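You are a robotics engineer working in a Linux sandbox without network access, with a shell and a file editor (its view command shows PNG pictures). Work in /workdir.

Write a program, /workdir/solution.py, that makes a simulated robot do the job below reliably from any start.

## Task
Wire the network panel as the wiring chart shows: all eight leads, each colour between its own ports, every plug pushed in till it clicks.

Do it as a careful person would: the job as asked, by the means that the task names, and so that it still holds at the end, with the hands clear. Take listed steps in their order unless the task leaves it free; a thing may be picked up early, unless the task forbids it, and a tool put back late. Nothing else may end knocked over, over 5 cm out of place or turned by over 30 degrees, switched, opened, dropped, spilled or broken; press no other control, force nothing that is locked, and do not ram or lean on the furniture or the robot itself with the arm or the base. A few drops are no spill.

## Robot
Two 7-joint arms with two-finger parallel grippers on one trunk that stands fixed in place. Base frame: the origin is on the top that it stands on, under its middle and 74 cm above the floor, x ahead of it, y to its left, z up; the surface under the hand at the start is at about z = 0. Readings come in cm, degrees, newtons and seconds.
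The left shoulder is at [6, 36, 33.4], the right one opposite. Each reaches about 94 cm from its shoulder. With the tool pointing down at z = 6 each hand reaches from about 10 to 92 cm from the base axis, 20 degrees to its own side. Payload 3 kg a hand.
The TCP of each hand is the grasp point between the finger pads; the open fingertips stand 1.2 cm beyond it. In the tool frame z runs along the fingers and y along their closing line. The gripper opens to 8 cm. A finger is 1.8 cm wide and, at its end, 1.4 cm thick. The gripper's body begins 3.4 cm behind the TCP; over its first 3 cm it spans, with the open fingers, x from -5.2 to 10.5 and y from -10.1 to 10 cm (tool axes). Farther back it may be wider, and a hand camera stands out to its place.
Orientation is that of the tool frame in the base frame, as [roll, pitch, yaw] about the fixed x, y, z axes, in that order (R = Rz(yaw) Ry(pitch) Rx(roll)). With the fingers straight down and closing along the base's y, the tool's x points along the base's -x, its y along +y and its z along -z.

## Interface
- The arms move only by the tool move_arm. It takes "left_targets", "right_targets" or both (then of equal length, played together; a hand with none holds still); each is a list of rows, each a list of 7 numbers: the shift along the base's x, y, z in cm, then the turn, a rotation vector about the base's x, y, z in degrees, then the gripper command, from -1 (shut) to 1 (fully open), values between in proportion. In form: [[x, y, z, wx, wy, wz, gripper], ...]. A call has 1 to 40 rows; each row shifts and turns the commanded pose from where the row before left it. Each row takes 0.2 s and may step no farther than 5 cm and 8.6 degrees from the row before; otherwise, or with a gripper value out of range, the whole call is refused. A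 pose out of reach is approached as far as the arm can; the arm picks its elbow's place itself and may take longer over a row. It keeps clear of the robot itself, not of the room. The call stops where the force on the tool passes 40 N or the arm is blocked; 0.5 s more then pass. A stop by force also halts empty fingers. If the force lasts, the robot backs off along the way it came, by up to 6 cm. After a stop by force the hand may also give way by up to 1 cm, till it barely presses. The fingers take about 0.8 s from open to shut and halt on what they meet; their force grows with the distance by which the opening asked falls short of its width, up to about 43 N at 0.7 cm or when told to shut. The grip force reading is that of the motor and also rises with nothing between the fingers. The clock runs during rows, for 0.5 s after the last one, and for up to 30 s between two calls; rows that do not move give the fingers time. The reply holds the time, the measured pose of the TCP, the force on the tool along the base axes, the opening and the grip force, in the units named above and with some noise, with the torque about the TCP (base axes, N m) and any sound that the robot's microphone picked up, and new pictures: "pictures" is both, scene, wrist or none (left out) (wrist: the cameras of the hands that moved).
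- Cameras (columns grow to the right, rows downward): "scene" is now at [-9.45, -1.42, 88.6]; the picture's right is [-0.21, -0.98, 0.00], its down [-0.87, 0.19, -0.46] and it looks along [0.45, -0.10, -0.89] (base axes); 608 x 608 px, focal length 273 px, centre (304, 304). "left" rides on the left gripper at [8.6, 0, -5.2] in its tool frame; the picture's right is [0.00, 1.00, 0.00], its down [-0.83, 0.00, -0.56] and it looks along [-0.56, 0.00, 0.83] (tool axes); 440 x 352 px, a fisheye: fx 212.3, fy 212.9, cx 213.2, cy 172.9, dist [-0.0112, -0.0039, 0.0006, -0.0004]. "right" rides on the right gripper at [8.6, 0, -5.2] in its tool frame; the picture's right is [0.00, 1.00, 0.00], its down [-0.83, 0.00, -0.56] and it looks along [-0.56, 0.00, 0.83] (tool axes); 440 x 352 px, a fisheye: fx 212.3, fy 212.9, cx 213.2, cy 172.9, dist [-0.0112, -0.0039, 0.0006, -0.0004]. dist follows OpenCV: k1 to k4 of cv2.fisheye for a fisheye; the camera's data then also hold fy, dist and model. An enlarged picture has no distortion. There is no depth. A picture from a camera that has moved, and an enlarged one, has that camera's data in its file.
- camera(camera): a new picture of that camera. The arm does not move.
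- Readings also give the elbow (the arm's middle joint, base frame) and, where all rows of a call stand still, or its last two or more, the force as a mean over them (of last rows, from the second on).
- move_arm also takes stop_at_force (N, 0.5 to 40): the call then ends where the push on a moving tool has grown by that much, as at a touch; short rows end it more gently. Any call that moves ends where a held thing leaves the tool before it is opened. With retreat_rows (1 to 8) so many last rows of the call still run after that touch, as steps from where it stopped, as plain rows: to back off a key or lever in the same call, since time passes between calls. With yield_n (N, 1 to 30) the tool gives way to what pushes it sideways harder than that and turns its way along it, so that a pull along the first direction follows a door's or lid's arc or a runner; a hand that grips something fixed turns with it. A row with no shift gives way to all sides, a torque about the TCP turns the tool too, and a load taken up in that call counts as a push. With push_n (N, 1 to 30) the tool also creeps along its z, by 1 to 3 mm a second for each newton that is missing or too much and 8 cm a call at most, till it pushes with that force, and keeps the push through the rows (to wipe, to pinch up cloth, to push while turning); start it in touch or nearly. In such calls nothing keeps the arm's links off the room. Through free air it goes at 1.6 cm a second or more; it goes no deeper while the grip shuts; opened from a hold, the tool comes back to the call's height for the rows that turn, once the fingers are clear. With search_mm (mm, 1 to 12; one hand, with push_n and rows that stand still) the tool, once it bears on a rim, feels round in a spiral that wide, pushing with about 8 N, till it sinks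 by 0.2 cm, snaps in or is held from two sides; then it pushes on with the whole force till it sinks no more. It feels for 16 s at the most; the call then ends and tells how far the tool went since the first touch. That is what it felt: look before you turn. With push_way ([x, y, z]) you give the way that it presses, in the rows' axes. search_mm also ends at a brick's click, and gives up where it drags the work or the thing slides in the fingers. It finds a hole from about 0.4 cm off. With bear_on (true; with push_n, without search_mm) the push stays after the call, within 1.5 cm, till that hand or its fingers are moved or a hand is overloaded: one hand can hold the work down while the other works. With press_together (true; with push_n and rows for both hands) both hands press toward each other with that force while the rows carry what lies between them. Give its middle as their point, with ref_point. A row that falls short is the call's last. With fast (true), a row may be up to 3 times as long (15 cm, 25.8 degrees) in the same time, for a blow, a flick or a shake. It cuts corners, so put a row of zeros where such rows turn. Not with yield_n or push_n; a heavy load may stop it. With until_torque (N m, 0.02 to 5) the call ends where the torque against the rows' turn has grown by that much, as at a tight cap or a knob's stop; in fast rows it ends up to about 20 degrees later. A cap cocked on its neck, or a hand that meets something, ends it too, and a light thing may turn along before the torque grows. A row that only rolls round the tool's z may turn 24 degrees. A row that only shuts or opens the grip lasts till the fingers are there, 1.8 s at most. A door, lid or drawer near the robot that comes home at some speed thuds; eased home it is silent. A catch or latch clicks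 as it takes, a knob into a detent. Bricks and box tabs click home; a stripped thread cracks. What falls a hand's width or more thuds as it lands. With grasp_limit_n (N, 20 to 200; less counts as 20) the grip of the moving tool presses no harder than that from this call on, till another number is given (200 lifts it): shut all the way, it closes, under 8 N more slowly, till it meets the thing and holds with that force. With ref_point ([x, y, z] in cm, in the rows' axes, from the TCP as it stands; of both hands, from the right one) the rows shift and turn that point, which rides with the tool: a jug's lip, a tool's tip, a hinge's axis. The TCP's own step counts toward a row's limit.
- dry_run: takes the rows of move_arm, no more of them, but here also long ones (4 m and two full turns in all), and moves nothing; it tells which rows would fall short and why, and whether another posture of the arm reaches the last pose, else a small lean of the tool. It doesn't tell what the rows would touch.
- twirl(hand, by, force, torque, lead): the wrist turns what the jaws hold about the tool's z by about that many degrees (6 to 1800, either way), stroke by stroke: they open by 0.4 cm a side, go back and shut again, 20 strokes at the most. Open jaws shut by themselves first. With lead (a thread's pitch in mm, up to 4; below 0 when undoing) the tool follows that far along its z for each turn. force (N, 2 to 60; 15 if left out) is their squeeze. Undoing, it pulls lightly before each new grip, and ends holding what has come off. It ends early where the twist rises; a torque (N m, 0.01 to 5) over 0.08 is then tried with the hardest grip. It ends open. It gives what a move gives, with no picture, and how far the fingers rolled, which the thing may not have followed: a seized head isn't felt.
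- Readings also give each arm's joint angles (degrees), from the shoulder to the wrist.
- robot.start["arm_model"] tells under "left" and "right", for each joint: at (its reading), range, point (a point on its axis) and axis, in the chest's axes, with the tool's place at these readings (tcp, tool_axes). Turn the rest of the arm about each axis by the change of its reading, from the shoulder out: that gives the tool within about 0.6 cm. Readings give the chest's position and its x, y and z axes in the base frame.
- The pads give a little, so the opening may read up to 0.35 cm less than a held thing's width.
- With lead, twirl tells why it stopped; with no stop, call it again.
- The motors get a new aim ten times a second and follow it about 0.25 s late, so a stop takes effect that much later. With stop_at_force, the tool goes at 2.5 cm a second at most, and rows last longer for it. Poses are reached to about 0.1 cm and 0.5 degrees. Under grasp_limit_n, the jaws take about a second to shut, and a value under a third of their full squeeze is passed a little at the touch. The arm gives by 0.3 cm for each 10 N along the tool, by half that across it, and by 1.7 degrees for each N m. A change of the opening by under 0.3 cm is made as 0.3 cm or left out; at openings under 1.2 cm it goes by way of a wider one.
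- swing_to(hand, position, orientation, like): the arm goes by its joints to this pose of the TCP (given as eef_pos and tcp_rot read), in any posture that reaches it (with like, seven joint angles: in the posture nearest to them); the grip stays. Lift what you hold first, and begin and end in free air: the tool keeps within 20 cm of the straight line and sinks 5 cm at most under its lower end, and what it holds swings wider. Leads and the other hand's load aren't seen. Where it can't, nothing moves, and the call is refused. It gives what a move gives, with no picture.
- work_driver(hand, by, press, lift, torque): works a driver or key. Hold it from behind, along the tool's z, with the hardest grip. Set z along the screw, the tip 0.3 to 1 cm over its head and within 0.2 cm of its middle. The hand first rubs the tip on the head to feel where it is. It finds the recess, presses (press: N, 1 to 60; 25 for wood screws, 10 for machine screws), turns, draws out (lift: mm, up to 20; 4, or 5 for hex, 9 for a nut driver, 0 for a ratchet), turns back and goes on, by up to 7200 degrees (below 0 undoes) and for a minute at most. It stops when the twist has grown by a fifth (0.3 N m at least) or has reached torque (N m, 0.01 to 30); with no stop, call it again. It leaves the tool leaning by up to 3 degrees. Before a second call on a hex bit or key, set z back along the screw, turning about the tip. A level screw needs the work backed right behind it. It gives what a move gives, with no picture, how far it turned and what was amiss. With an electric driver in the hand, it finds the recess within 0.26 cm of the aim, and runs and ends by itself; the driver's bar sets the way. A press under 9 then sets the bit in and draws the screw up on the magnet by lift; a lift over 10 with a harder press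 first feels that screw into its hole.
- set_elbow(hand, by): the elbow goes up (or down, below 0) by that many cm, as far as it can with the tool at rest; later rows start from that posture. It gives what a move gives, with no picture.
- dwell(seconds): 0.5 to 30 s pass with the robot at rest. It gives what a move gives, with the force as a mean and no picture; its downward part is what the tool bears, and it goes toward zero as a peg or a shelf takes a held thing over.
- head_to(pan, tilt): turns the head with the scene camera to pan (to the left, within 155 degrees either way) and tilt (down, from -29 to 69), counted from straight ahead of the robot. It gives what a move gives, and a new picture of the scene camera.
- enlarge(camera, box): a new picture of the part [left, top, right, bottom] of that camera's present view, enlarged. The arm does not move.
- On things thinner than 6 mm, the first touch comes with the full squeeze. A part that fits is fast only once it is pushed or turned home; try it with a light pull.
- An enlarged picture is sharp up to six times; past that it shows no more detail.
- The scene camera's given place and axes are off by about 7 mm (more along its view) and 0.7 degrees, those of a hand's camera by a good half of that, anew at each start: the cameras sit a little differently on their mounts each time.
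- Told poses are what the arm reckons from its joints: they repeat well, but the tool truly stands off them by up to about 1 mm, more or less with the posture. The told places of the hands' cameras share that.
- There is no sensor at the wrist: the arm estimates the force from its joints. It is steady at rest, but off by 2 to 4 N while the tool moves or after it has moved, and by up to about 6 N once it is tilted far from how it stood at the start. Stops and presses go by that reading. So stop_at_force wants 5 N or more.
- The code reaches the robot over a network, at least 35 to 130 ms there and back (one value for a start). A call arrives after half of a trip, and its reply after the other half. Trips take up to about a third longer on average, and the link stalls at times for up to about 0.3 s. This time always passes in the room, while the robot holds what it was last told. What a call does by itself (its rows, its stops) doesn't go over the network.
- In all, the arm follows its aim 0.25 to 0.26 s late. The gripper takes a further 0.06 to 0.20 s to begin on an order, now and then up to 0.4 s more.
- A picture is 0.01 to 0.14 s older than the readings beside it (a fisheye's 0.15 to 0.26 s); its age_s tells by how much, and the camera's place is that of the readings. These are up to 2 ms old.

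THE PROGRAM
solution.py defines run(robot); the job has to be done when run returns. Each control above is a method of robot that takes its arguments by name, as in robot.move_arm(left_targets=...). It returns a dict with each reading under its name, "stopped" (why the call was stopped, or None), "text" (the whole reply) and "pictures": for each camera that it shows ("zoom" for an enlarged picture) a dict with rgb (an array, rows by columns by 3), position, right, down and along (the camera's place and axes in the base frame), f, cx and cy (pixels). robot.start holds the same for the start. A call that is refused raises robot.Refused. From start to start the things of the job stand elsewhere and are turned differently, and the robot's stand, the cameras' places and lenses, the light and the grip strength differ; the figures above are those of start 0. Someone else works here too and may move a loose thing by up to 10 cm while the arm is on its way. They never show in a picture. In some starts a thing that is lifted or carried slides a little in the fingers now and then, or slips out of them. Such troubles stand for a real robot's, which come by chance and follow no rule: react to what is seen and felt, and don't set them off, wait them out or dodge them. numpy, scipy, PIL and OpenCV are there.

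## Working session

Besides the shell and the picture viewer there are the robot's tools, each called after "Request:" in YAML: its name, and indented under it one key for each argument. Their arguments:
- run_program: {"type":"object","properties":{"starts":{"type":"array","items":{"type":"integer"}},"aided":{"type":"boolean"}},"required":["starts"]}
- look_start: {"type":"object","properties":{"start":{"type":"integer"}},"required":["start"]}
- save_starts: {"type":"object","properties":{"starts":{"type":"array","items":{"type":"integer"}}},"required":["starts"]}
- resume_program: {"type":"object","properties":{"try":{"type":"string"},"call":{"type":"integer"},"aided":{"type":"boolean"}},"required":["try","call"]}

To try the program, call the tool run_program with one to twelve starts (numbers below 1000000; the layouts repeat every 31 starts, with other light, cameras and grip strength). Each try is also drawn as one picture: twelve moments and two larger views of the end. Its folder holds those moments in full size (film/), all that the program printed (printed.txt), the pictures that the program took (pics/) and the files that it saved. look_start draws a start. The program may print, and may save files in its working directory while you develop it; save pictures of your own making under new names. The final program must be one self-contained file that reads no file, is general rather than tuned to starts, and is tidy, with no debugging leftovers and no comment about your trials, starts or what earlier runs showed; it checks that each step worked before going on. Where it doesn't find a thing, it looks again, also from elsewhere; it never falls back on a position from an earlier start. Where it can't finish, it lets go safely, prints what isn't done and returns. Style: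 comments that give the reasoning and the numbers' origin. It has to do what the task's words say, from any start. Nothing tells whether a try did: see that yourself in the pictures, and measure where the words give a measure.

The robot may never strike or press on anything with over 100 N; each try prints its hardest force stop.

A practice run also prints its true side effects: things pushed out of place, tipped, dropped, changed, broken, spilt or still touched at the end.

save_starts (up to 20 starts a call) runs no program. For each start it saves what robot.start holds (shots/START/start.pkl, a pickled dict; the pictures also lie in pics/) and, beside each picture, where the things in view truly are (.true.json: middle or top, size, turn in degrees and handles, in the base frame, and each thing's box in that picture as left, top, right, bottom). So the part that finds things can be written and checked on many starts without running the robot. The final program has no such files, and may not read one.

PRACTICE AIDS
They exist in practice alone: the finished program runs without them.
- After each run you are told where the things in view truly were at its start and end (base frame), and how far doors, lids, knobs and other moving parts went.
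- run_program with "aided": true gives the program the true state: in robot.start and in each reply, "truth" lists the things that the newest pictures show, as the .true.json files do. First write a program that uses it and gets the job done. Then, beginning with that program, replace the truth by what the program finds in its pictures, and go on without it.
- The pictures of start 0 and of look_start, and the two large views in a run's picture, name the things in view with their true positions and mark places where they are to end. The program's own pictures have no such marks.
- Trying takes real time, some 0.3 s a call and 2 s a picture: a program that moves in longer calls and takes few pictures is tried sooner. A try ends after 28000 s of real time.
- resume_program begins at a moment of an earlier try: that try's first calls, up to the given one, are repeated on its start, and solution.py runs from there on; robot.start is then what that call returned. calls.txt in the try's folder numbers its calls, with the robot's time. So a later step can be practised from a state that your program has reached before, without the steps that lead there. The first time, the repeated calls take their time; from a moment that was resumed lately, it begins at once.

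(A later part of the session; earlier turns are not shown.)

```bash
cd /workdir; sed -n 400,780p src/e_job.py
```

```text
        del self.holds[hand]
        rig.grip(hand, 3)

    # ------------------------------------------------------------ changing hands

    def set_stage(self, jitter):
        """Leads change hands left of the panel, where one that falls lands on the table; the right arm reaches y = 31."""
        corner = self.chart.outward([0, CHART_HALF_WIDTH, 0])
        self.stage = np.array([min(45, corner[0] + 1), min(self.panel["left"].p[1] + 35, 31), self.table])
        self.stage += jitter * self.random.uniform([-3, -2, 0], [0.5, 1, 2.5])

    def staged(self, hand, outward, height, lean, swing=0):
        """A pose at the stage, that far out on the hand's own side, with its camera facing outward."""
        heading = 90 * SIDE[hand] + swing
        return Pose(self.stage + about_z(heading) @ [outward, 0, height], tool_frame(heading, lean))

    def dangling(self, hand, swing=0):
        """The pose from which the lead's free plug hangs over the stage, with the whole lead swung round by that much.

        The cord arches out of the held plug and hangs 5 to 7 cm beside it."""
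        hold = self.holds[hand]
        outward, drop, lean = (5.2, 20.8, 49 + hold.level) if hold.grip else (6.5, 24, max(15 + hold.level, 0))
        return self.staged(hand, outward, HANG[OTHER[hand]] + drop, lean, swing)

    def swinging(self, hand, before, after):
        return [self.dangling(hand, swing) for swing in np.linspace(before, after, 2 + abs(after - before) // 30)]

    def dangle(self, holder, swing):
        """Lets the lead hang over the stage, and brings the other hand near."""
        rig, hand = self.rig, OTHER[holder]
        paths = {holder: self.swinging(holder, 0, swing)}
        rig.opening[hand] = 8
        if np.linalg.norm((rig.pose(hand).p - self.stage)[:2]) > 16:
            ready = self.staged(hand, 17, 30, 15)
            paths[hand] = [halfway(hand, rig.aim[hand], ready), ready]
            if not rig.is_at(holder, paths[holder][0], 15, 80) or rig.is_contorted(holder):
                self.lift(holder)
                high = leaning(paths[holder][0], 12).shifted((17 - HANG[hand]) * UP)
                paths[holder][:0] = [halfway(holder, rig.aim[holder], high), high]
        self.go(paths, gently=True)

    def station(self, hand, swing, lean):
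        """A pose from which to look at the hanging plug, clear of the other hand. Closer than 24 cm the hand meets the cord."""
        R, point = tool_frame(90 * SIDE[hand] + swing, lean), self.stage + (HANG[hand] + 5) * UP
        poses = [self.rig.aimed_at(hand, point, distance, R) for distance in range(24, 36)]
        return next((pose for pose in poses if gap_between(pose, self.rig.aim[OTHER[hand]]) > 3.5), poses[-1])

    def see_hanging(self, hand):
        """The frame of the plug that hangs over the stage, and the course of its cord."""
        rig, kind = self.rig, KIND[self.colour]
        middle, last = self.stage + (HANG[hand] + 3) * UP, None
        for again in range(3):
            rig.call("dwell", seconds=2)  # the views agree only once the plug has stopped swinging
            sights = []
            for swing, lean in STATIONS[hand]:
                rig.move({hand: [self.station(hand, swing + again * self.random.uniform(-3, 3), lean)]})
                sights.append(Sight(rig.look(hand, middle + 2 * UP, 10), self.colour, kind))
            located, score = locate_plug(sights, middle, (7, 7, 6))
            fits = [fit_plug(sights, located.nudged([0, 0, 0, 0, 0, twist]))
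                    for twist in ((0,) if kind == "power" else range(0, 180, 30))]
            plug, body, _, moved = max(fits, key=lambda fit: fit[1] + fit[2])
            # A plug at rest fits to 0.55 or more. Against a poor background it fits less, but then in the same place twice.
            steady = last is not None and np.linalg.norm(plug.p - last.p) < 0.25
            if score > 0.35 and (body > 0.5 and moved < 0.1 or body > 0.3 and steady):
                return plug, trace_cord(sights, plug)
            middle, last = (located.p + 2 * UP if score > 0.35 else middle + 4 * UP), plug
        raise Trouble("no plug was seen hanging still")

    def best_swing(self, hand, plug, cord, swing):
        """The swing of the lead at which its plug is best to be gripped; a change has to be worth another look."""
        def cost(other):
            turned = Pose(self.stage, about_z(other - swing)) @ Pose(-self.stage, np.eye(3))
            holder = self.dangling(OTHER[hand], other)
            awkward = plan_grips(hand, self.seats[hand][0], turned @ plug, turned.outward(cord), holder)[0][0]
            return awkward + 0.6 * (other != swing) + abs(other - swing) / 120 + abs(other) / 180
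        if cost(swing) < 1.2:
            return swing
        for other in sorted(range(-60, 61, 15), key=cost):
            if other == swing or self.rig.reaches({OTHER[hand]: self.swinging(OTHER[hand], swing, other)}):
                return other

    def take_hanging(self, hand):
        """Lets the other hand dangle the lead over the stage, and grips the plug that hangs down."""
        rig, holder, kind = self.rig, OTHER[hand], self.seats[hand][0]
        # The two plugs of a lead at rest face the same way: to be gripped by other sides, one has to be swung round.
        swing = 60 * SIDE[holder] * ((self.holds[holder].kind == "lan across") != (kind == "lan across"))
        self.dangle(holder, swing)
        plug, cord = self.see_hanging(hand)
        better = self.best_swing(hand, plug, cord, swing)
        if better != swing:
            self.go({holder: self.swinging(holder, swing, better)}, step=2, gently=True)
            plug, cord = self.see_hanging(hand)
        rise, path, hold = self.choose_grip(hand, plug, cord)
        if rise > 0.3:
            self.go({holder: [rig.aim[holder].shifted(rise * UP)] * 8}, step=1, gently=True)
        self.go({hand: path[:1]})
        self.go({hand: path[1:] + path[-1:]}, step=1.7)
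        hold.width = rig.grip(hand, 0)
        if abs(hold.width - gripped_width(hold.kind)) > 0.12:
            rig.grip(hand, 8)
            self.go({hand: path[1::-1]}, step=3)
            raise Trouble(f"the fingers closed to {hold.width} cm")
        self.holds[hand] = hold
        self.go(self.pairing(hand, path[-1], rig.aim[holder]))
        if not hold.fit_to_plug:
            raise Trouble("the plug could only be gripped askew")
        try:
            self.check_grip(hand, 0.68)
        finally:
            short_by = hold.grip.inward([0, 0, 0])[0] - GRIP.inward([0, 0, 0])[0]
            self.reach_on[hand] = np.clip(self.reach_on[hand] + 0.35 * short_by, -0.15, 0.45)

    def pairing(self, hand, taking, holding):
        """The paths that bring both hands side by side, from where one has just taken the hanging plug."""
        holder = OTHER[hand]
        low = self.staged(hand, 6, min(taking.p[2] + 6, 24), 30)
        return {hand: [taking.shifted(2 * UP), low, self.staged(hand, 7, 26, 20)],
                holder: [holding.shifted([0, SIDE[holder], -2])] * 2 + [self.staged(holder, 7, 26, 20)]}

    def choose_grip(self, hand, plug, cord):
        """The best grip that the arms can make: how far the lead has to be raised for it, the hand's path and its hold."""
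        holder = self.rig.aim[OTHER[hand]]
        for awkward, path, hold in plan_grips(hand, self.seats[hand][0], plug, cord, holder):
            on = (path[-1] @ hold.grip).R[:, 0] * -self.reach_on[hand]
            least = max(HANG[hand] - 3 - path[-1].outward(HAND_POINTS)[:, 2].min(), 0)  # the hand reaches far below a tilted plug
            for rise in least + np.arange(5) if awkward < 14 else ():
                poses, up = [pose.shifted(on + rise * UP) for pose in path], holder.shifted(rise * UP)
                if all(self.is_clear(pose, 0.5) for pose in poses):
                    after = self.pairing(hand, poses[-1], up)
                    if self.rig.reaches({hand: poses + after[hand], OTHER[hand]: [up] * len(poses) + after[OTHER[hand]]}):
                        return rise, poses, hold
                    break
        raise Trouble("the plug hangs so that it cannot be gripped")

    def check_grip(self, hand, least, slack=0.0):
        """Measures how the plug sits in the fingers, where it may have slid; returns how well it was seen."""
        hold, tool = self.holds[hand], self.rig.pose(hand)
        view = self.rig.look(hand, (tool @ GRIP).outward([0, 0, -1.1]), 3.4)
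        plug, quality = fit_held(Sight(view, self.colour, hold.kind), tool @ GRIP)  # about 0.8; under 0.65 where the plug has swivelled
        hold.grip = tool.inverse() @ plug
        off_axis, _, behind = hold.grip.inward([0, 0, 0])
        # The fingertips, 1.5 cm below the TCP, must stay over the panel till the plug is home.
        # Held by its very end or edge, a plug swivels in the fingers under the push.
        beyond = [1.6 + behind, -2.85 - behind, -0.4 - off_axis, off_axis - (0.75 if hold.kind == "power" else 0.95)]
        if quality < least or max(beyond) > slack:
            hold.fit_to_plug = False
            raise Trouble("the plug sits badly in the fingers")
        return quality

    def hand_over(self, hand):
        """Leaves the lead to the other hand, letting go where the plug has hardly any way to fall."""
        rig, holder = self.rig, OTHER[hand]
        rig.move({hand: [raised(rig.pose(hand), 24), self.staged(hand, 7, 26, 20), self.staged(hand, 4, HANG[hand] + 4, 40)],
                  holder: [raised(rig.pose(holder), 24), self.staged(holder, 7, 26, 20), self.dangling(holder)]})
        del self.holds[hand]  # also where an arm got stuck: only an empty one can be swung out of that
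        rig.grip(hand, 8)
        self.go({hand: [self.staged(hand, 13, HANG[hand] + 8, 35)]})

    # ------------------------------------------------------------ plugging in

    def choose_seat(self, hand, port):
        """How the hand is to hold its plug, and its heading at the port. Close to the chart it turns outward."""
        kind, s = PORTS[port][2], SIDE[hand]
        ways = {"usb": [(kind, 0)], "lan": [(kind, 0), ("lan across", 90 * s)], "power": [(kind, 0), (kind, 55 * s)]}
        ways, frame = ways[kind][:2 if PORTS[port][0] else 1], port_frame(self.panel[hand], port)
        return next((way for way in ways if self.is_clear(frame @ Pose(np.zeros(3), tool_frame(way[1])) @ GRIP.inverse(), 1.0)), ways[-1])

    def seat(self, hand):
        """The frame of the hand's plug when it is home."""
        return port_frame(self.panel[hand], self.ports[hand]) @ Pose(np.zeros(3), tool_frame(self.seats[hand][1]))

    def over_port(self, hand, height, tilt=0):
        """The hand's pose that has its plug's tip that high over the port, tilted about the tip."""
        hold = self.holds[hand]
        tip = Pose([0, 0, PLUGS[hold.kind][1][2]], np.eye(3))
        return self.seat(hand).nudged([0, 0, -height, 0, tilt, 0]) @ tip.inverse() @ hold.grip.inverse()

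    def depth(self, hand):
        return self.over_port(hand, 0).p[2] - self.rig.pose(hand).p[2]

    def waiting(self, hand):
        """Where a hand waits with its end of the lead, 15 cm from the other's port. The cord's 26 cm let it stay over the arches."""
        panel = self.panel[hand]
        point = self.seat(OTHER[hand]).p + panel.R @ [0, 15 * SIDE[hand], OVER_CORDS + 3]
        return with_elbow_room(hand, Pose(point, panel.R @ tool_frame(90 * SIDE[hand], 20)))

    def carrying(self, hand):
        """The paths that take one hand over its port, with the other beside it."""
        hover, wait = self.over_port(hand, 4), self.waiting(OTHER[hand])
        high = with_elbow_room(hand, Pose(hover.p + 13 * UP, tool_frame(90 * SIDE[hand], 20)))
        return {hand: [high, self.over_port(hand, OVER_CORDS + 1), hover],
                OTHER[hand]: [wait.shifted(7 * UP), wait.shifted(2 * UP), wait]}

    def first_to_plug(self):
        """Front ports come first, and of two in a row the outer: there the arm has least room to wait.

        Where the hands have swapped ports, the inner one comes first, so that the arms never cross."""
        u, v = ({hand: PORTS[self.ports[hand]][k] for hand in HANDS} for k in (0, 1))
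        order = sorted(HANDS, key=lambda h: (u[h], -abs(v[h])) if v["left"] > v["right"] else abs(v[h]))
        return next((hand for hand in order if self.rig.reaches(self.carrying(hand))), order[0])

    def aim_at_port(self, hand):
        """Corrects the panel's frame by where the hand's camera sees the port: a pull on a lead can shift the panel."""
        panel, port = self.panel[hand], self.seat(hand).p
        view = self.rig.look(hand, port, 3.5)
        pixel = find_port(view, panel, self.ports[hand], 1.0)
        if pixel is not None:
            ray = view.ray(pixel)
            self.panel[hand] = panel.shifted(view.camera.p + ray * (port[2] - view.camera.p[2]) / ray[2] - port)
        elif self.follow_panel() and np.linalg.norm(self.seat(hand).p - port) > 0.5:
            raise Trouble("the panel has moved")

    def plug_in(self, hand):
        rig, length = self.rig, PLUGS[self.holds[hand].kind][1][2]
        quality, depths = 0, {}
        # A plug jams when it leans by over 2 degrees, and its lean in the fingers is what the camera sees least
        # well. The closer the tilt that is tried comes to the right one, the deeper the plug gets.
        for _ in range(6):
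            deepest = max(depths, key=depths.get, default=0)
            tilt = min((t for t in range(-9, 10, 3) if t not in depths), key=lambda t: (abs(t - deepest), abs(t)))
            quality = self.check_grip(hand, max(quality - 0.12, 0.66), slack=0.15)  # two looks differ by that much
            self.aim_at_port(hand)
            self.go({hand: [self.over_port(hand, 1.2, tilt), self.over_port(hand, 0.25, tilt)]}, step=1.5)
            snaps = rig.heard("snap")
            rig.press(hand, -UP, 20, 8, yield_n=3)  # yielding, the tip follows the port's chamfer
            if rig.heard("snap") == snaps and self.depth(hand) < 0.4:
                rig.press(hand, -UP, 20, 4, search_mm=4)
            if rig.heard("snap") == snaps and self.depth(hand) > 0.2:
                rig.press(hand, -UP, 28, 8, yield_n=3)
            depths[tilt] = self.depth(hand)
            if rig.heard("snap") > snaps and depths[tilt] > length - 0.5:
                self.seated.add(self.ports[hand])
                return self.let_go(hand)
            self.go({hand: [rig.pose(hand).shifted(2 * UP), self.over_port(hand, 4)]}, step=1.2)
        self.holds[hand].fit_to_plug = False
        raise Trouble(f"the plug did not click into {self.ports[hand]}")

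    def let_go(self, hand):
        self.rig.grip(hand, self.holds.pop(hand).width + 0.7)  # the next plug may stand 3.4 cm away
        self.park([hand])

    def unplug(self, hand):
        """Takes the plugged-in end out again, so that the lead can hang and its other end be gripped anew."""
        rig, other, kind = self.rig, OTHER[hand], self.seats[hand][0]
        tool = self.seat(hand) @ GRIP.inverse()
        self.park([h for h in HANDS if h not in self.holds])
        rig.opening[hand] = gripped_width(kind) + 0.9
        above = raised(backed(tool, 9), TRAVEL)
        path = [PARK[hand], halfway(hand, PARK[hand], above), above, backed(tool, 9), backed(tool, 3)]
        escort = {other: [raised(rig.pose(other), TOP + OVER_CORDS + 3), self.waiting(other)]} if other in self.holds else {}
        self.go({hand: path, **escort})
        self.go({hand: [tool]}, step=1)
        width = rig.grip(hand, 0)
        self.seated.discard(self.ports[hand])
        if abs(width - gripped_width(kind)) > 0.2:
            raise Trouble(f"there is no plug in {self.ports[hand]}")
        self.holds[hand], self.pops = Hold(kind, width, GRIP, fit_to_plug=True), self.pops + 1
        self.go({hand: [tool.shifted(3 * UP)]}, step=0.7)

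    # ------------------------------------------------------------ one lead, and all

    def next_step(self):
        to_plug = [hand for hand in HANDS if self.ports[hand] not in self.seated]
        unfit = [hand for hand, hold in self.holds.items() if not hold.fit_to_plug]
        if len(to_plug) == 1:
            hand = to_plug[0]
            if hand in self.holds and hand not in unfit:
                high = self.over_port(hand, OVER_CORDS)
                self.go({hand: [raised(self.rig.pose(hand), high.p[2]), high, self.over_port(hand, 4)]}, step=3)
                self.plug_in(hand)
            else:
                self.unplug(OTHER[hand])
        elif len(self.holds) == 2 and unfit:
            self.hand_over(min(unfit, key=lambda h: self.holds[h].kind is not None))
        elif len(self.holds) == 2:
            hand = self.first_to_plug()
            self.go(self.carrying(hand))
            self.plug_in(hand)
        elif self.holds:
            (holder, hold), = self.holds.items()
            if hold.kind:
                self.take_hanging(OTHER[holder])
            else:
                self.lay_out(holder)
        else:
            self.pick()

    def recover(self, trouble):
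        """After trouble: notes what has slipped out of the fingers, and clears away the hands that hold nothing."""
        rig = self.rig
        print(f"{self.colour} lead: {trouble}")
        rig.call("dwell", seconds=0.8)  # for the fingers to shut
        for hand, hold in list(self.holds.items()):
            if is_cord(rig.width(hand)):
                self.holds[hand] = Hold(None, rig.width(hand), level=0)
            elif abs(rig.width(hand) - hold.width) > 0.35:
                del self.holds[hand]
        empty = [hand for hand in HANDS if hand not in self.holds]
        for hand in empty:
            if rig.opening[hand] == 0:
                rig.grip(hand, rig.width(hand) + 1.3)
        self.park(empty)
        self.follow_panel()
        self.set_stage(jitter=1)

    def put_down(self):
        """Empties the hands without letting the lead fall."""
        if self.seated.intersection(self.ports.values()):
            for hand in list(self.holds):
                self.let_go(hand)
        if len(self.holds) == 2:
            self.hand_over(min(HANDS, key=lambda h: self.holds[h].fit_to_plug))
        for hand in list(self.holds):
            self.park([OTHER[hand]])
            self.lay_out(hand)

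    def give_up(self):
        """Empties the hands in any case: if the lead cannot be laid out, it is lowered where it is."""
        try:
            self.put_down()
        except Trouble as trouble:
            self.recover(trouble)
        if self.holds:
            poses = {hand: self.rig.pose(hand) for hand in self.holds}
            drop = min(pose.p[2] - 5 - self.ground(pose.p, 10) for pose in poses.values())
            self.rig.move({hand: [pose.shifted(-max(drop, 0) * UP)] for hand, pose in poses.items()}, stop_at_force=10)
        for hand in list(self.holds):
            self.let_go(hand)

    def has_time(self):
        return self.rig.reply["clock"] < MOST_SECONDS

    def wire(self, colour, *ports):
        """Plugs in both ends of a lead, or gives up; the hands end empty."""
        self.colour, self.failed = colour, []
        # Each hand takes the port on its side, unless that lies too close to its shoulder.
        for order in (-1, 1):
            self.ports = dict(zip(HANDS, sorted(ports, key=lambda name: order * PORTS[name][1])))
            self.seats = {hand: self.choose_seat(hand, self.ports[hand]) for hand in HANDS}
            if all(elbow_room(hand, self.seat(hand) @ GRIP.inverse()) > 30.5 for hand in HANDS if not self.seats[hand][1]):
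                break
        self.set_stage(jitter=0)
        troubles = when_picked = 0
        while not self.seated.issuperset(ports) and troubles < MOST_TROUBLES and self.has_time():
            if not self.holds:
                when_picked = troubles
            try:
                if troubles - when_picked >= 4:  # better begun afresh
                    self.put_down()
                else:
                    self.next_step()
            except Trouble as trouble:
                troubles += 1
                self.recover(trouble)
        self.give_up()

    def wire_all(self):
        rounds = dict.fromkeys(CHART, 0)
        while self.has_time():
            to_do = [lead for lead in CHART if not self.seated.issuperset(lead[1:]) and rounds[lead] < MOST_ROUNDS]
            if not to_do:
                break
            rounds[to_do[0]] += 1
            self.wire(*to_do[0])
            self.inspect()


def run(robot):
    job = Wiring(robot)
    try:
        job.survey()
        job.wire_all()
    except Trouble as trouble:
        print(trouble)
    missing = [name for name in PORTS if name not in job.seated]
    print("not plugged in: " + ", ".join(missing) if missing else "all eight leads are plugged in")
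```

```bash
cd /workdir; cat src/x9.py; cat tmp/tr.py tmp/lg.py tmp/t12.py tmp/dev.py; ls runs
```

```text
# ======== development only
import pickle, time, traceback, sys
LOG = []
def flat(o):
    if isinstance(o, (View, Pose)): return {'_': type(o).__name__, **{k: flat(v) for k, v in o.__dict__.items()}}
    if isinstance(o, dict): return {k: flat(v) for k, v in o.items()}
    if isinstance(o, (list, tuple)): return [flat(v) for v in o]
    return o
def dgrip(g):
    t = g.inward([0,0,0]); return f"a{np.degrees(np.arctan2(g.R[0,2], g.R[2,2])):.1f} tcp{t.round(2)}"
def descr(p):
    z=p.R[:,2]; return f"{p.p.round(1)} ax{np.degrees(z[:2]).round(0)} hd{heading_of(p.R[:,0]):.0f}"
JOB = []
def P(*a): print(f"[{JOB[0].rig.reply['clock']:.0f}s c{JOB[0].rig.n}]", *a)
_call = Rig.call
def call(self, control, **a):
    was = np.round(self.reply[a['hand'] + '_joint angles']).astype(int) if 'hand' in a else 0
    self.n = getattr(self, 'n', 0) + 1; t = time.time(); r = _call(self, control, **a)
    self.spent = getattr(self, 'spent', {}); self.spent[control] = round(self.spent.get(control, 0) + time.time() - t)
    if control == 'swing_to': P('swing', a['hand'], was, np.round(r[a['hand'] + '_joint angles']).astype(int))
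    for l in r['text'].splitlines():
        if l.startswith('heard') and 'snap' not in l: P(l)
    if control != 'dry_run' and r['stopped'] and 'sank' not in r['stopped']: P('STOP', r['stopped'][:110])
    return r
Rig.call = call
_reaches = Rig.reaches
def reaches(self, paths):
    ok = _reaches(self, paths)
    if not ok and sys._getframe(1).f_code.co_name != 'way_to': P('no reach', sys._getframe(1).f_code.co_name, {h: p[-1].p.round(0).tolist() for h, p in paths.items()}, ' '.join(l for l in self.reply['text'].splitlines() if 'short' in l)[:300] if sys._getframe(1).f_code.co_name == 'choose_grip' else '')
    return ok
Rig.reaches = reaches
_move = Rig.move
def move(self, paths, *a, **k):
    ok = _move(self, paths, *a, **k)
    if not ok:
        P('  text:', ' | '.join(l for l in self.reply['text'].splitlines() if not l.startswith(('left_', 'right_', 'clock', 'chest', 'head', 'stop', 'heard')) and 'allow' not in l)[:250])
        for h, p in paths.items(): P('short', sys._getframe(2 if sys._getframe(1).f_code.co_name == 'go' else 1).f_code.co_name, h, p[-1].p.round(1), (self.pose(h).p - p[-1].p).round(1), turn_between(p[-1].R, self.pose(h).R).round(0), np.round(self.reply['left_joint angles']).astype(int), np.round(self.reply['right_joint angles']).astype(int))
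    return ok
Rig.move = move
_look = Rig.look
def look(self, name, point, radius):
    v = _look(self, name, point, radius); j = JOB[0]
    LOG.append(dict(tag=sys._getframe(1).f_code.co_name, name=name, view=v, point=np.array(point), n=self.n, colour=getattr(j, 'colour', None),
                    tool=self.pose(name) if name != 'scene' else None, truth=self.reply.get('truth'), fits=[]))
    return v
Rig.look = look
_fit = fit_plug
def fit_plug(sights, guess, *a, **k):
    r = _fit(sights, guess, *a, **k); LOG[-1]['fits'].append((sights[0].kind, guess, *r)); return r
_press = Rig.press
def press(self, hand, way, force, rows, **o):
    n = self.heard('snap'); _press(self, hand, way, force, rows, **o); j = JOB[0]
    e = j.seat(hand).inverse() @ self.pose(hand) @ j.holds[hand].grip
    P('   press', force, 'search' if 'search_mm' in o else '', 'off', e.p[:2].round(2), 'depth', round(j.depth(hand), 2), turn_between(np.eye(3), e.R).round(1), 'SNAP' if self.heard('snap') > n else '')
Rig.press = press
def wrapm(name, after):
    f = getattr(Wiring, name)
    def g(self, *a, **k):
        r = f(self, *a, **k); after(self, r, *a); return r
    setattr(Wiring, name, g)
wrapm('calibrate', lambda s, r, h, _: P('calib', h, r, s.rig.camera_error[h].round(2), s.panel[h].p.round(2) if r else '', s.rig.gains[h].round(2), s.rig.reply[h+'_joint angles']))
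wrapm('survey', lambda s, r: P('chart', s.panel['left'].inward(s.chart.p).round(1), round(heading_of(s.panel['left'].R[:,0]),1), round(heading_of(s.chart.R[:,0]),1)))
wrapm('choose_seat', lambda s, r, h, p: P('==', p, h, *r))
def sp(s, r, v, kind, *a): LOG[-1].setdefault('spots', []).append((kind, r))
wrapm('spots', sp)
wrapm('grip_lying', lambda s, r, t, k, h, l, sk: P(' gripped', h, s.holds[h].kind, 'lean', l, 'skew', sk, s.rig.pose(h).p.round(1), 'moved', (s.rig.pose(h).p - t.p)[:2].round(1), s.rig.width(h), [(round(a, 2), round(b, 2)) for a, b, _ in LOG[-1]['spots'][0][1][:2]]))
_locate = locate_plug
def locate_plug(sights, middle, half):
    r = _locate(sights, middle, half); LOG[-1]['located'] = r; return r
_see = Wiring.see_hanging
def see_hanging(self, h):
    n = len(LOG)
    try:
        r = _see(self, h); LOG[-1]['cord'] = r[1]; LOG[-1]['plug'] = r[0]; LOG[-1]['want'] = self.seats[h][0]; d = descr(r[0].shifted(-self.stage)); return r
    except Trouble: d = 'none'; raise
    finally: P(' hang', h, d, [tuple(round(x, 2) for x in (e['located'][1], *max(e['fits'], key=lambda f: f[3] + f[4])[3:])) for e in LOG[n:] if e['fits']], [round(f[3], 2) for f in LOG[-1]['fits']])
Wiring.see_hanging = see_hanging
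def bt(s, r, h, plug, cord, twist):
    if r != twist: P(' twist', twist, '>', r, f"cost {plan_grips(h, s.seats[h][0], plug, cord, s.rig.aim[OTHER[h]])[0][0]:.1f}")
wrapm('best_swing', bt)
def cg(s, r, h, plug, cord):
    rise, path, hold = r; t = path[-1]; c = plan_grips(h, s.seats[h][0], plug, cord, s.rig.aim[OTHER[h]])[0][0]
    P(' plan', f"c{c:.1f} hd{heading_of(camera_side(t)):.0f} roll{np.degrees(np.arcsin(t.R[:,1] @ plug.R[:,2])):.0f} gap{gap_between(t, s.rig.aim[OTHER[h]].shifted(rise * UP)):.0f}", f"rise{rise:.0f}" * int(rise > .5), '' if hold.fit_to_plug else f"UNFIT {hold.kind} {hold.level}")
wrapm('choose_grip', cg)
def J(s): return ' '.join(str(np.round(s.rig.reply[h + '_joint angles'][:3]).astype(int)) for h in HANDS)
wrapm('first_to_plug', lambda s, r: P('joints stage', r, J(s)))
_plug_in = Wiring.plug_in
def plug_in(self, h): P('joints port', h, J(self)); _plug_in(self, h)
Wiring.plug_in = plug_in
_aim = Wiring.aim_at_port
def aim_at_port(self, h):
    p = self.panel[h]; _aim(self, h); P('  port', p.inward(self.panel[h].p)[:2].round(2) if LOG[-1]['name'] != 'scene' else 'unseen')
Wiring.aim_at_port = aim_at_port
def insp(s, r):
    p = s.bare[1]; q = s.panel['left']; P(' panel', p.inward(q.p)[:2].round(2), round(turn_between(p.R, q.R)[2], 1), 'chart', p.inward(s.chart.p)[:2].round(1))
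wrapm('inspect', insp)
_held = fit_held
def fit_held(sight, guess):
    r = _held(sight, guess); LOG[-1]['fits'].append((sight.kind, guess, *r, 0, 0))
    P('  grip', LOG[-1]['name'], (LOG[-1]['tool'].inverse() @ r[0]).inward([0,0,0]).round(2), round(r[1], 2)); return r
wrapm('lay_out', lambda s, r, h: P(' laid out'))
wrapm('unplug', lambda s, r, h: P(' unplugged'))
_grip = Rig.grip
def grip(self, hand, opening):
    me = sys._getframe(1).f_code.co_name == 'take_hanging' and opening == 0
    if me and EXTRA: self.look(hand, (self.pose(hand) @ GRIP).outward([0,0,-1.1]), 5)
    w = _grip(self, hand, opening)
    if me: P('  shut', w)
    return w
Rig.grip = grip
_recover = Wiring.recover
def recover(self, t):
    self.rig.look('scene', [35, 5, 5], 45); _recover(self, t); P(' holds', {h: (x.kind, x.fit_to_plug) for h, x in self.holds.items()})
Wiring.recover = recover
def save():
    j = JOB[0]; st = {k: v for k, v in j.__dict__.items() if k in ('panel', 'chart', 'stage', 'table')}
    st.update(camera_error=j.rig.camera_error, gains=j.rig.gains)
    pickle.dump(flat(dict(log=LOG, state=st)), open('log.pkl', 'wb'))
_init = Wiring.__init__
def init(self, robot): JOB.append(self); _init(self, robot); self.rig.n = 0
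Wiring.__init__ = init
EXTRA = True
MOST_SECONDS = 1500
_run = run
def run(robot):
    t = time.time()
    try: _run(robot)
    except Exception: traceback.print_exc(file=sys.stdout)
    finally:
        j = JOB[0]; P('wall', round(time.time() - t), j.rig.spent)
        save()
import sys,re,glob
# troubles and oddities per run
for d in sorted(sum([glob.glob(f'/workdir/runs/{a}*') for a in sys.argv[1:]],[])):
    L=open(d+'/printed.txt').read().splitlines(); c=0; out=[]; lead=''
    for l in L:
        m=re.match(r'\[(\d+)s c(\d+)\]\s*(.*)',l)
        if m:
            c=int(m[2]); t=m[3]
            if t.startswith('==') and ' left ' in t: lead=t[3:t.index(' left')]
            if t.startswith(('heard','STOP','laid out','unplugged','twist')): out.append(f'c{c} {t[:50]}')
            if t.startswith('short') and 'see_hanging' not in t: out.append(f'c{c} {t[:t.index("[")]}')
        else: out.append(f'c{c} !! [{lead}] '+re.sub(r'^\w+ lead: ','',l)[:50])
    print(d[14:], '\n   '+' | '.join(out))
import sys,re
L=open(f'/workdir/runs/{sys.argv[1]}/printed.txt').read().splitlines(); a,b=int(sys.argv[2]),int(sys.argv[3]); c=0; out=[]; cur=''
for l in L:
    m=re.match(r'\[(\d+)s c(\d+)\]\s*(.*)',l)
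    if m: c=int(m[2]); t=m[3]
    else: t='!! '+re.sub(r'^\w+ lead: ','',l)[:70]
    if not a<=c<=b or t.startswith(('swing','holds','STOP','calib','joints')) or t.strip()=='text:': continue
    t=re.sub(r'\s+',' ',t).replace('[ ','[').replace(' ]',']').replace('left','L').replace('right','R')
    if t.startswith('=='): t='\n'+f'{m[1]}s '+t if ' L ' in t else t
    elif t.startswith('hang'): t=f'c{c} '+re.sub(r' \[[^\[]*\]$','',t)
    elif t.startswith('press'):
        k=re.match(r'press (\d+) (search)? ?off (\[.*?\]) depth (\S+) \[(\S+) (\S+) (\S+)\] ?(SNAP)?',t); t=f"p{k[1]}{'s' if k[2] else ''} d{k[4]} t{float(k[6]):.0f}{' SNAP'+k[3] if k[8] else ''}"
    elif t.startswith('shut'): continue
    elif t.startswith('text'): t=f'c{c} '+re.sub(r'.*?\(row \d+: ','',t)[:60]
    elif t.startswith('short'): t=t[:t.index(']')+1] if len(sys.argv)<5 else t
    elif t.startswith('gripped'): t=f'c{c} '+re.sub(r'moved.*?\] ','',t)
    elif t.startswith('grip'): t=re.sub(r'grip (\w) \[(\S+) \S+ (\S+)\]',r'g\1(\2,\3)',t)
    elif t.startswith('!!') or t.startswith('heard'): t=f'c{c} '+t
    out.append(t)
print(' | '.join(out))
import sys; sys.path.insert(0,'/workdir/tmp')
from dev import *
# usage: run tags(comma) from to cols cell
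L=load(f'/workdir/runs/{sys.argv[1]}/log.pkl')['log']; tags=sys.argv[2].split(','); a,b=int(sys.argv[3]),int(sys.argv[4]); ims=[]
for e in L:
    if a<=e['n']<=b and (e['tag'] in tags or tags==['all']):
        v=e['view']; im=v.rgb.copy()
        if e['fits']:
            k,g,p,q=max(e['fits'],key=lambda f:sum(f[3:5]))[:4]
            for c in v.project(p.outward(outline(v,k,p)[0])): cv2.circle(im,(int(c[0]),int(c[1])),1,(255,0,255),-1)
        for kind,sp in e.get('spots',[]):
            for sc,_,s in sp[:8]:
                c,d=v.project(np.array([s.p,s.outward([2,0,0])])).astype(int); col=(255,0,255) if kind else (0,255,255)
                cv2.arrowedLine(im,tuple(map(int,c)),tuple(map(int,d)),col,2); cv2.putText(im,f"{sc:.2f}",(int(c[0])+6,int(c[1])),0,.6,col,2)
        cv2.putText(im,f"c{e['n']} {e['tag']} {e['name']}",(3,28),0,im.shape[0]/650,(255,255,0),2); ims.append(im)
print(len(ims)); tile(ims,int(sys.argv[5]),int(sys.argv[6]),out='/workdir/tmp/'+(sys.argv[7] if len(sys.argv)>7 else 'a')+'.png')
import sys, pickle, glob, importlib, numpy as np, cv2
sys.path.insert(0,'/workdir')
import types
S=types.ModuleType('S'); src=''.join(open(f).read() for f in sorted(glob.glob('/workdir/src/[a-w]_*.py'))); open('/workdir/tmp/lib.py','w').write(src)
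sys.path.insert(0,'/workdir/tmp'); import lib as S
from lib import *
def unflat(o):
    if isinstance(o,dict):
        d={k:unflat(v) for k,v in o.items() if k!='_'}
        if '_' in o:
            c=getattr(S,o['_']); x=c.__new__(c); x.__dict__.update(d); return x
        return d
    if isinstance(o,list): return [unflat(v) for v in o]
    return o
def load(f): return unflat(pickle.load(open(f,'rb')))
def tile(ims,cols,cell,out='/workdir/tmp/a.png'):
    o=[]
    for im in ims:
        s=cell/max(im.shape[:2]); im=cv2.resize(im,None,fx=s,fy=s,interpolation=cv2.INTER_AREA if s<1 else cv2.INTER_CUBIC)
        c=np.zeros((cell,cell,3),'u1'); c[:im.shape[0],:im.shape[1]]=im[:cell,:cell]; o.append(c)
    while len(o)%cols: o.append(0*o[0])
    cv2.imwrite(out,np.vstack([np.hstack(o[i:i+cols]) for i in range(0,len(o),cols)])[...,::-1])
def draw(view,kind,plug,half=3.2,size=330,src=None):
    c=view.project(plug.outward([0,0,-1.1])); k=view.f/np.linalg.norm(plug.p-view.camera.p); s=size/(2*half*k)
    M=np.array([[s,0,size/2-s*c[0]],[0,s,size/2-s*c[1]]]); im=cv2.warpAffine(view.rgb if src is None else src,M,(size,size),flags=cv2.INTER_CUBIC)
    p,n,t=outline(view,kind,plug)
    for q in view.project(plug.outward(p))@M[:,:2].T+M[:,2]: cv2.circle(im,(int(round(q[0])),int(round(q[1]))),0,(255,0,255),2)
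    return im
def descr(p):
    z=p.R[:,2]; return f"{p.p.round(2)} axis {np.degrees(z[:2]).round(1)} twist {wrap(heading_of(p.R[:,1]),180):.1f}"
002_start1
003_start0
004_start0
005_start0
006_start0
007_start0
008_start0
009_start0
010_start0
011_start13
012_start2
013_start2
014_start2
015_start2
016_start2
017_start2
018_start13
018_start7
019_start3
019_start5
019_start7
020_start31
020_start32
020_start35
020_start36
020_start37
020_start39
020_start40
020_start41
020_start42
020_start43
020_start45
020_start46
021_start33
021_start34
021_start36
021_start38
022_start33
022_start34
022_start38
022_start44
023_start62
023_start63
023_start66
023_start68
024_start75
024_start76
024_start79
024_start80
025_start106
025_start107
025_start110
025_start93
026_start100
026_start101
026_start102
026_start98
```

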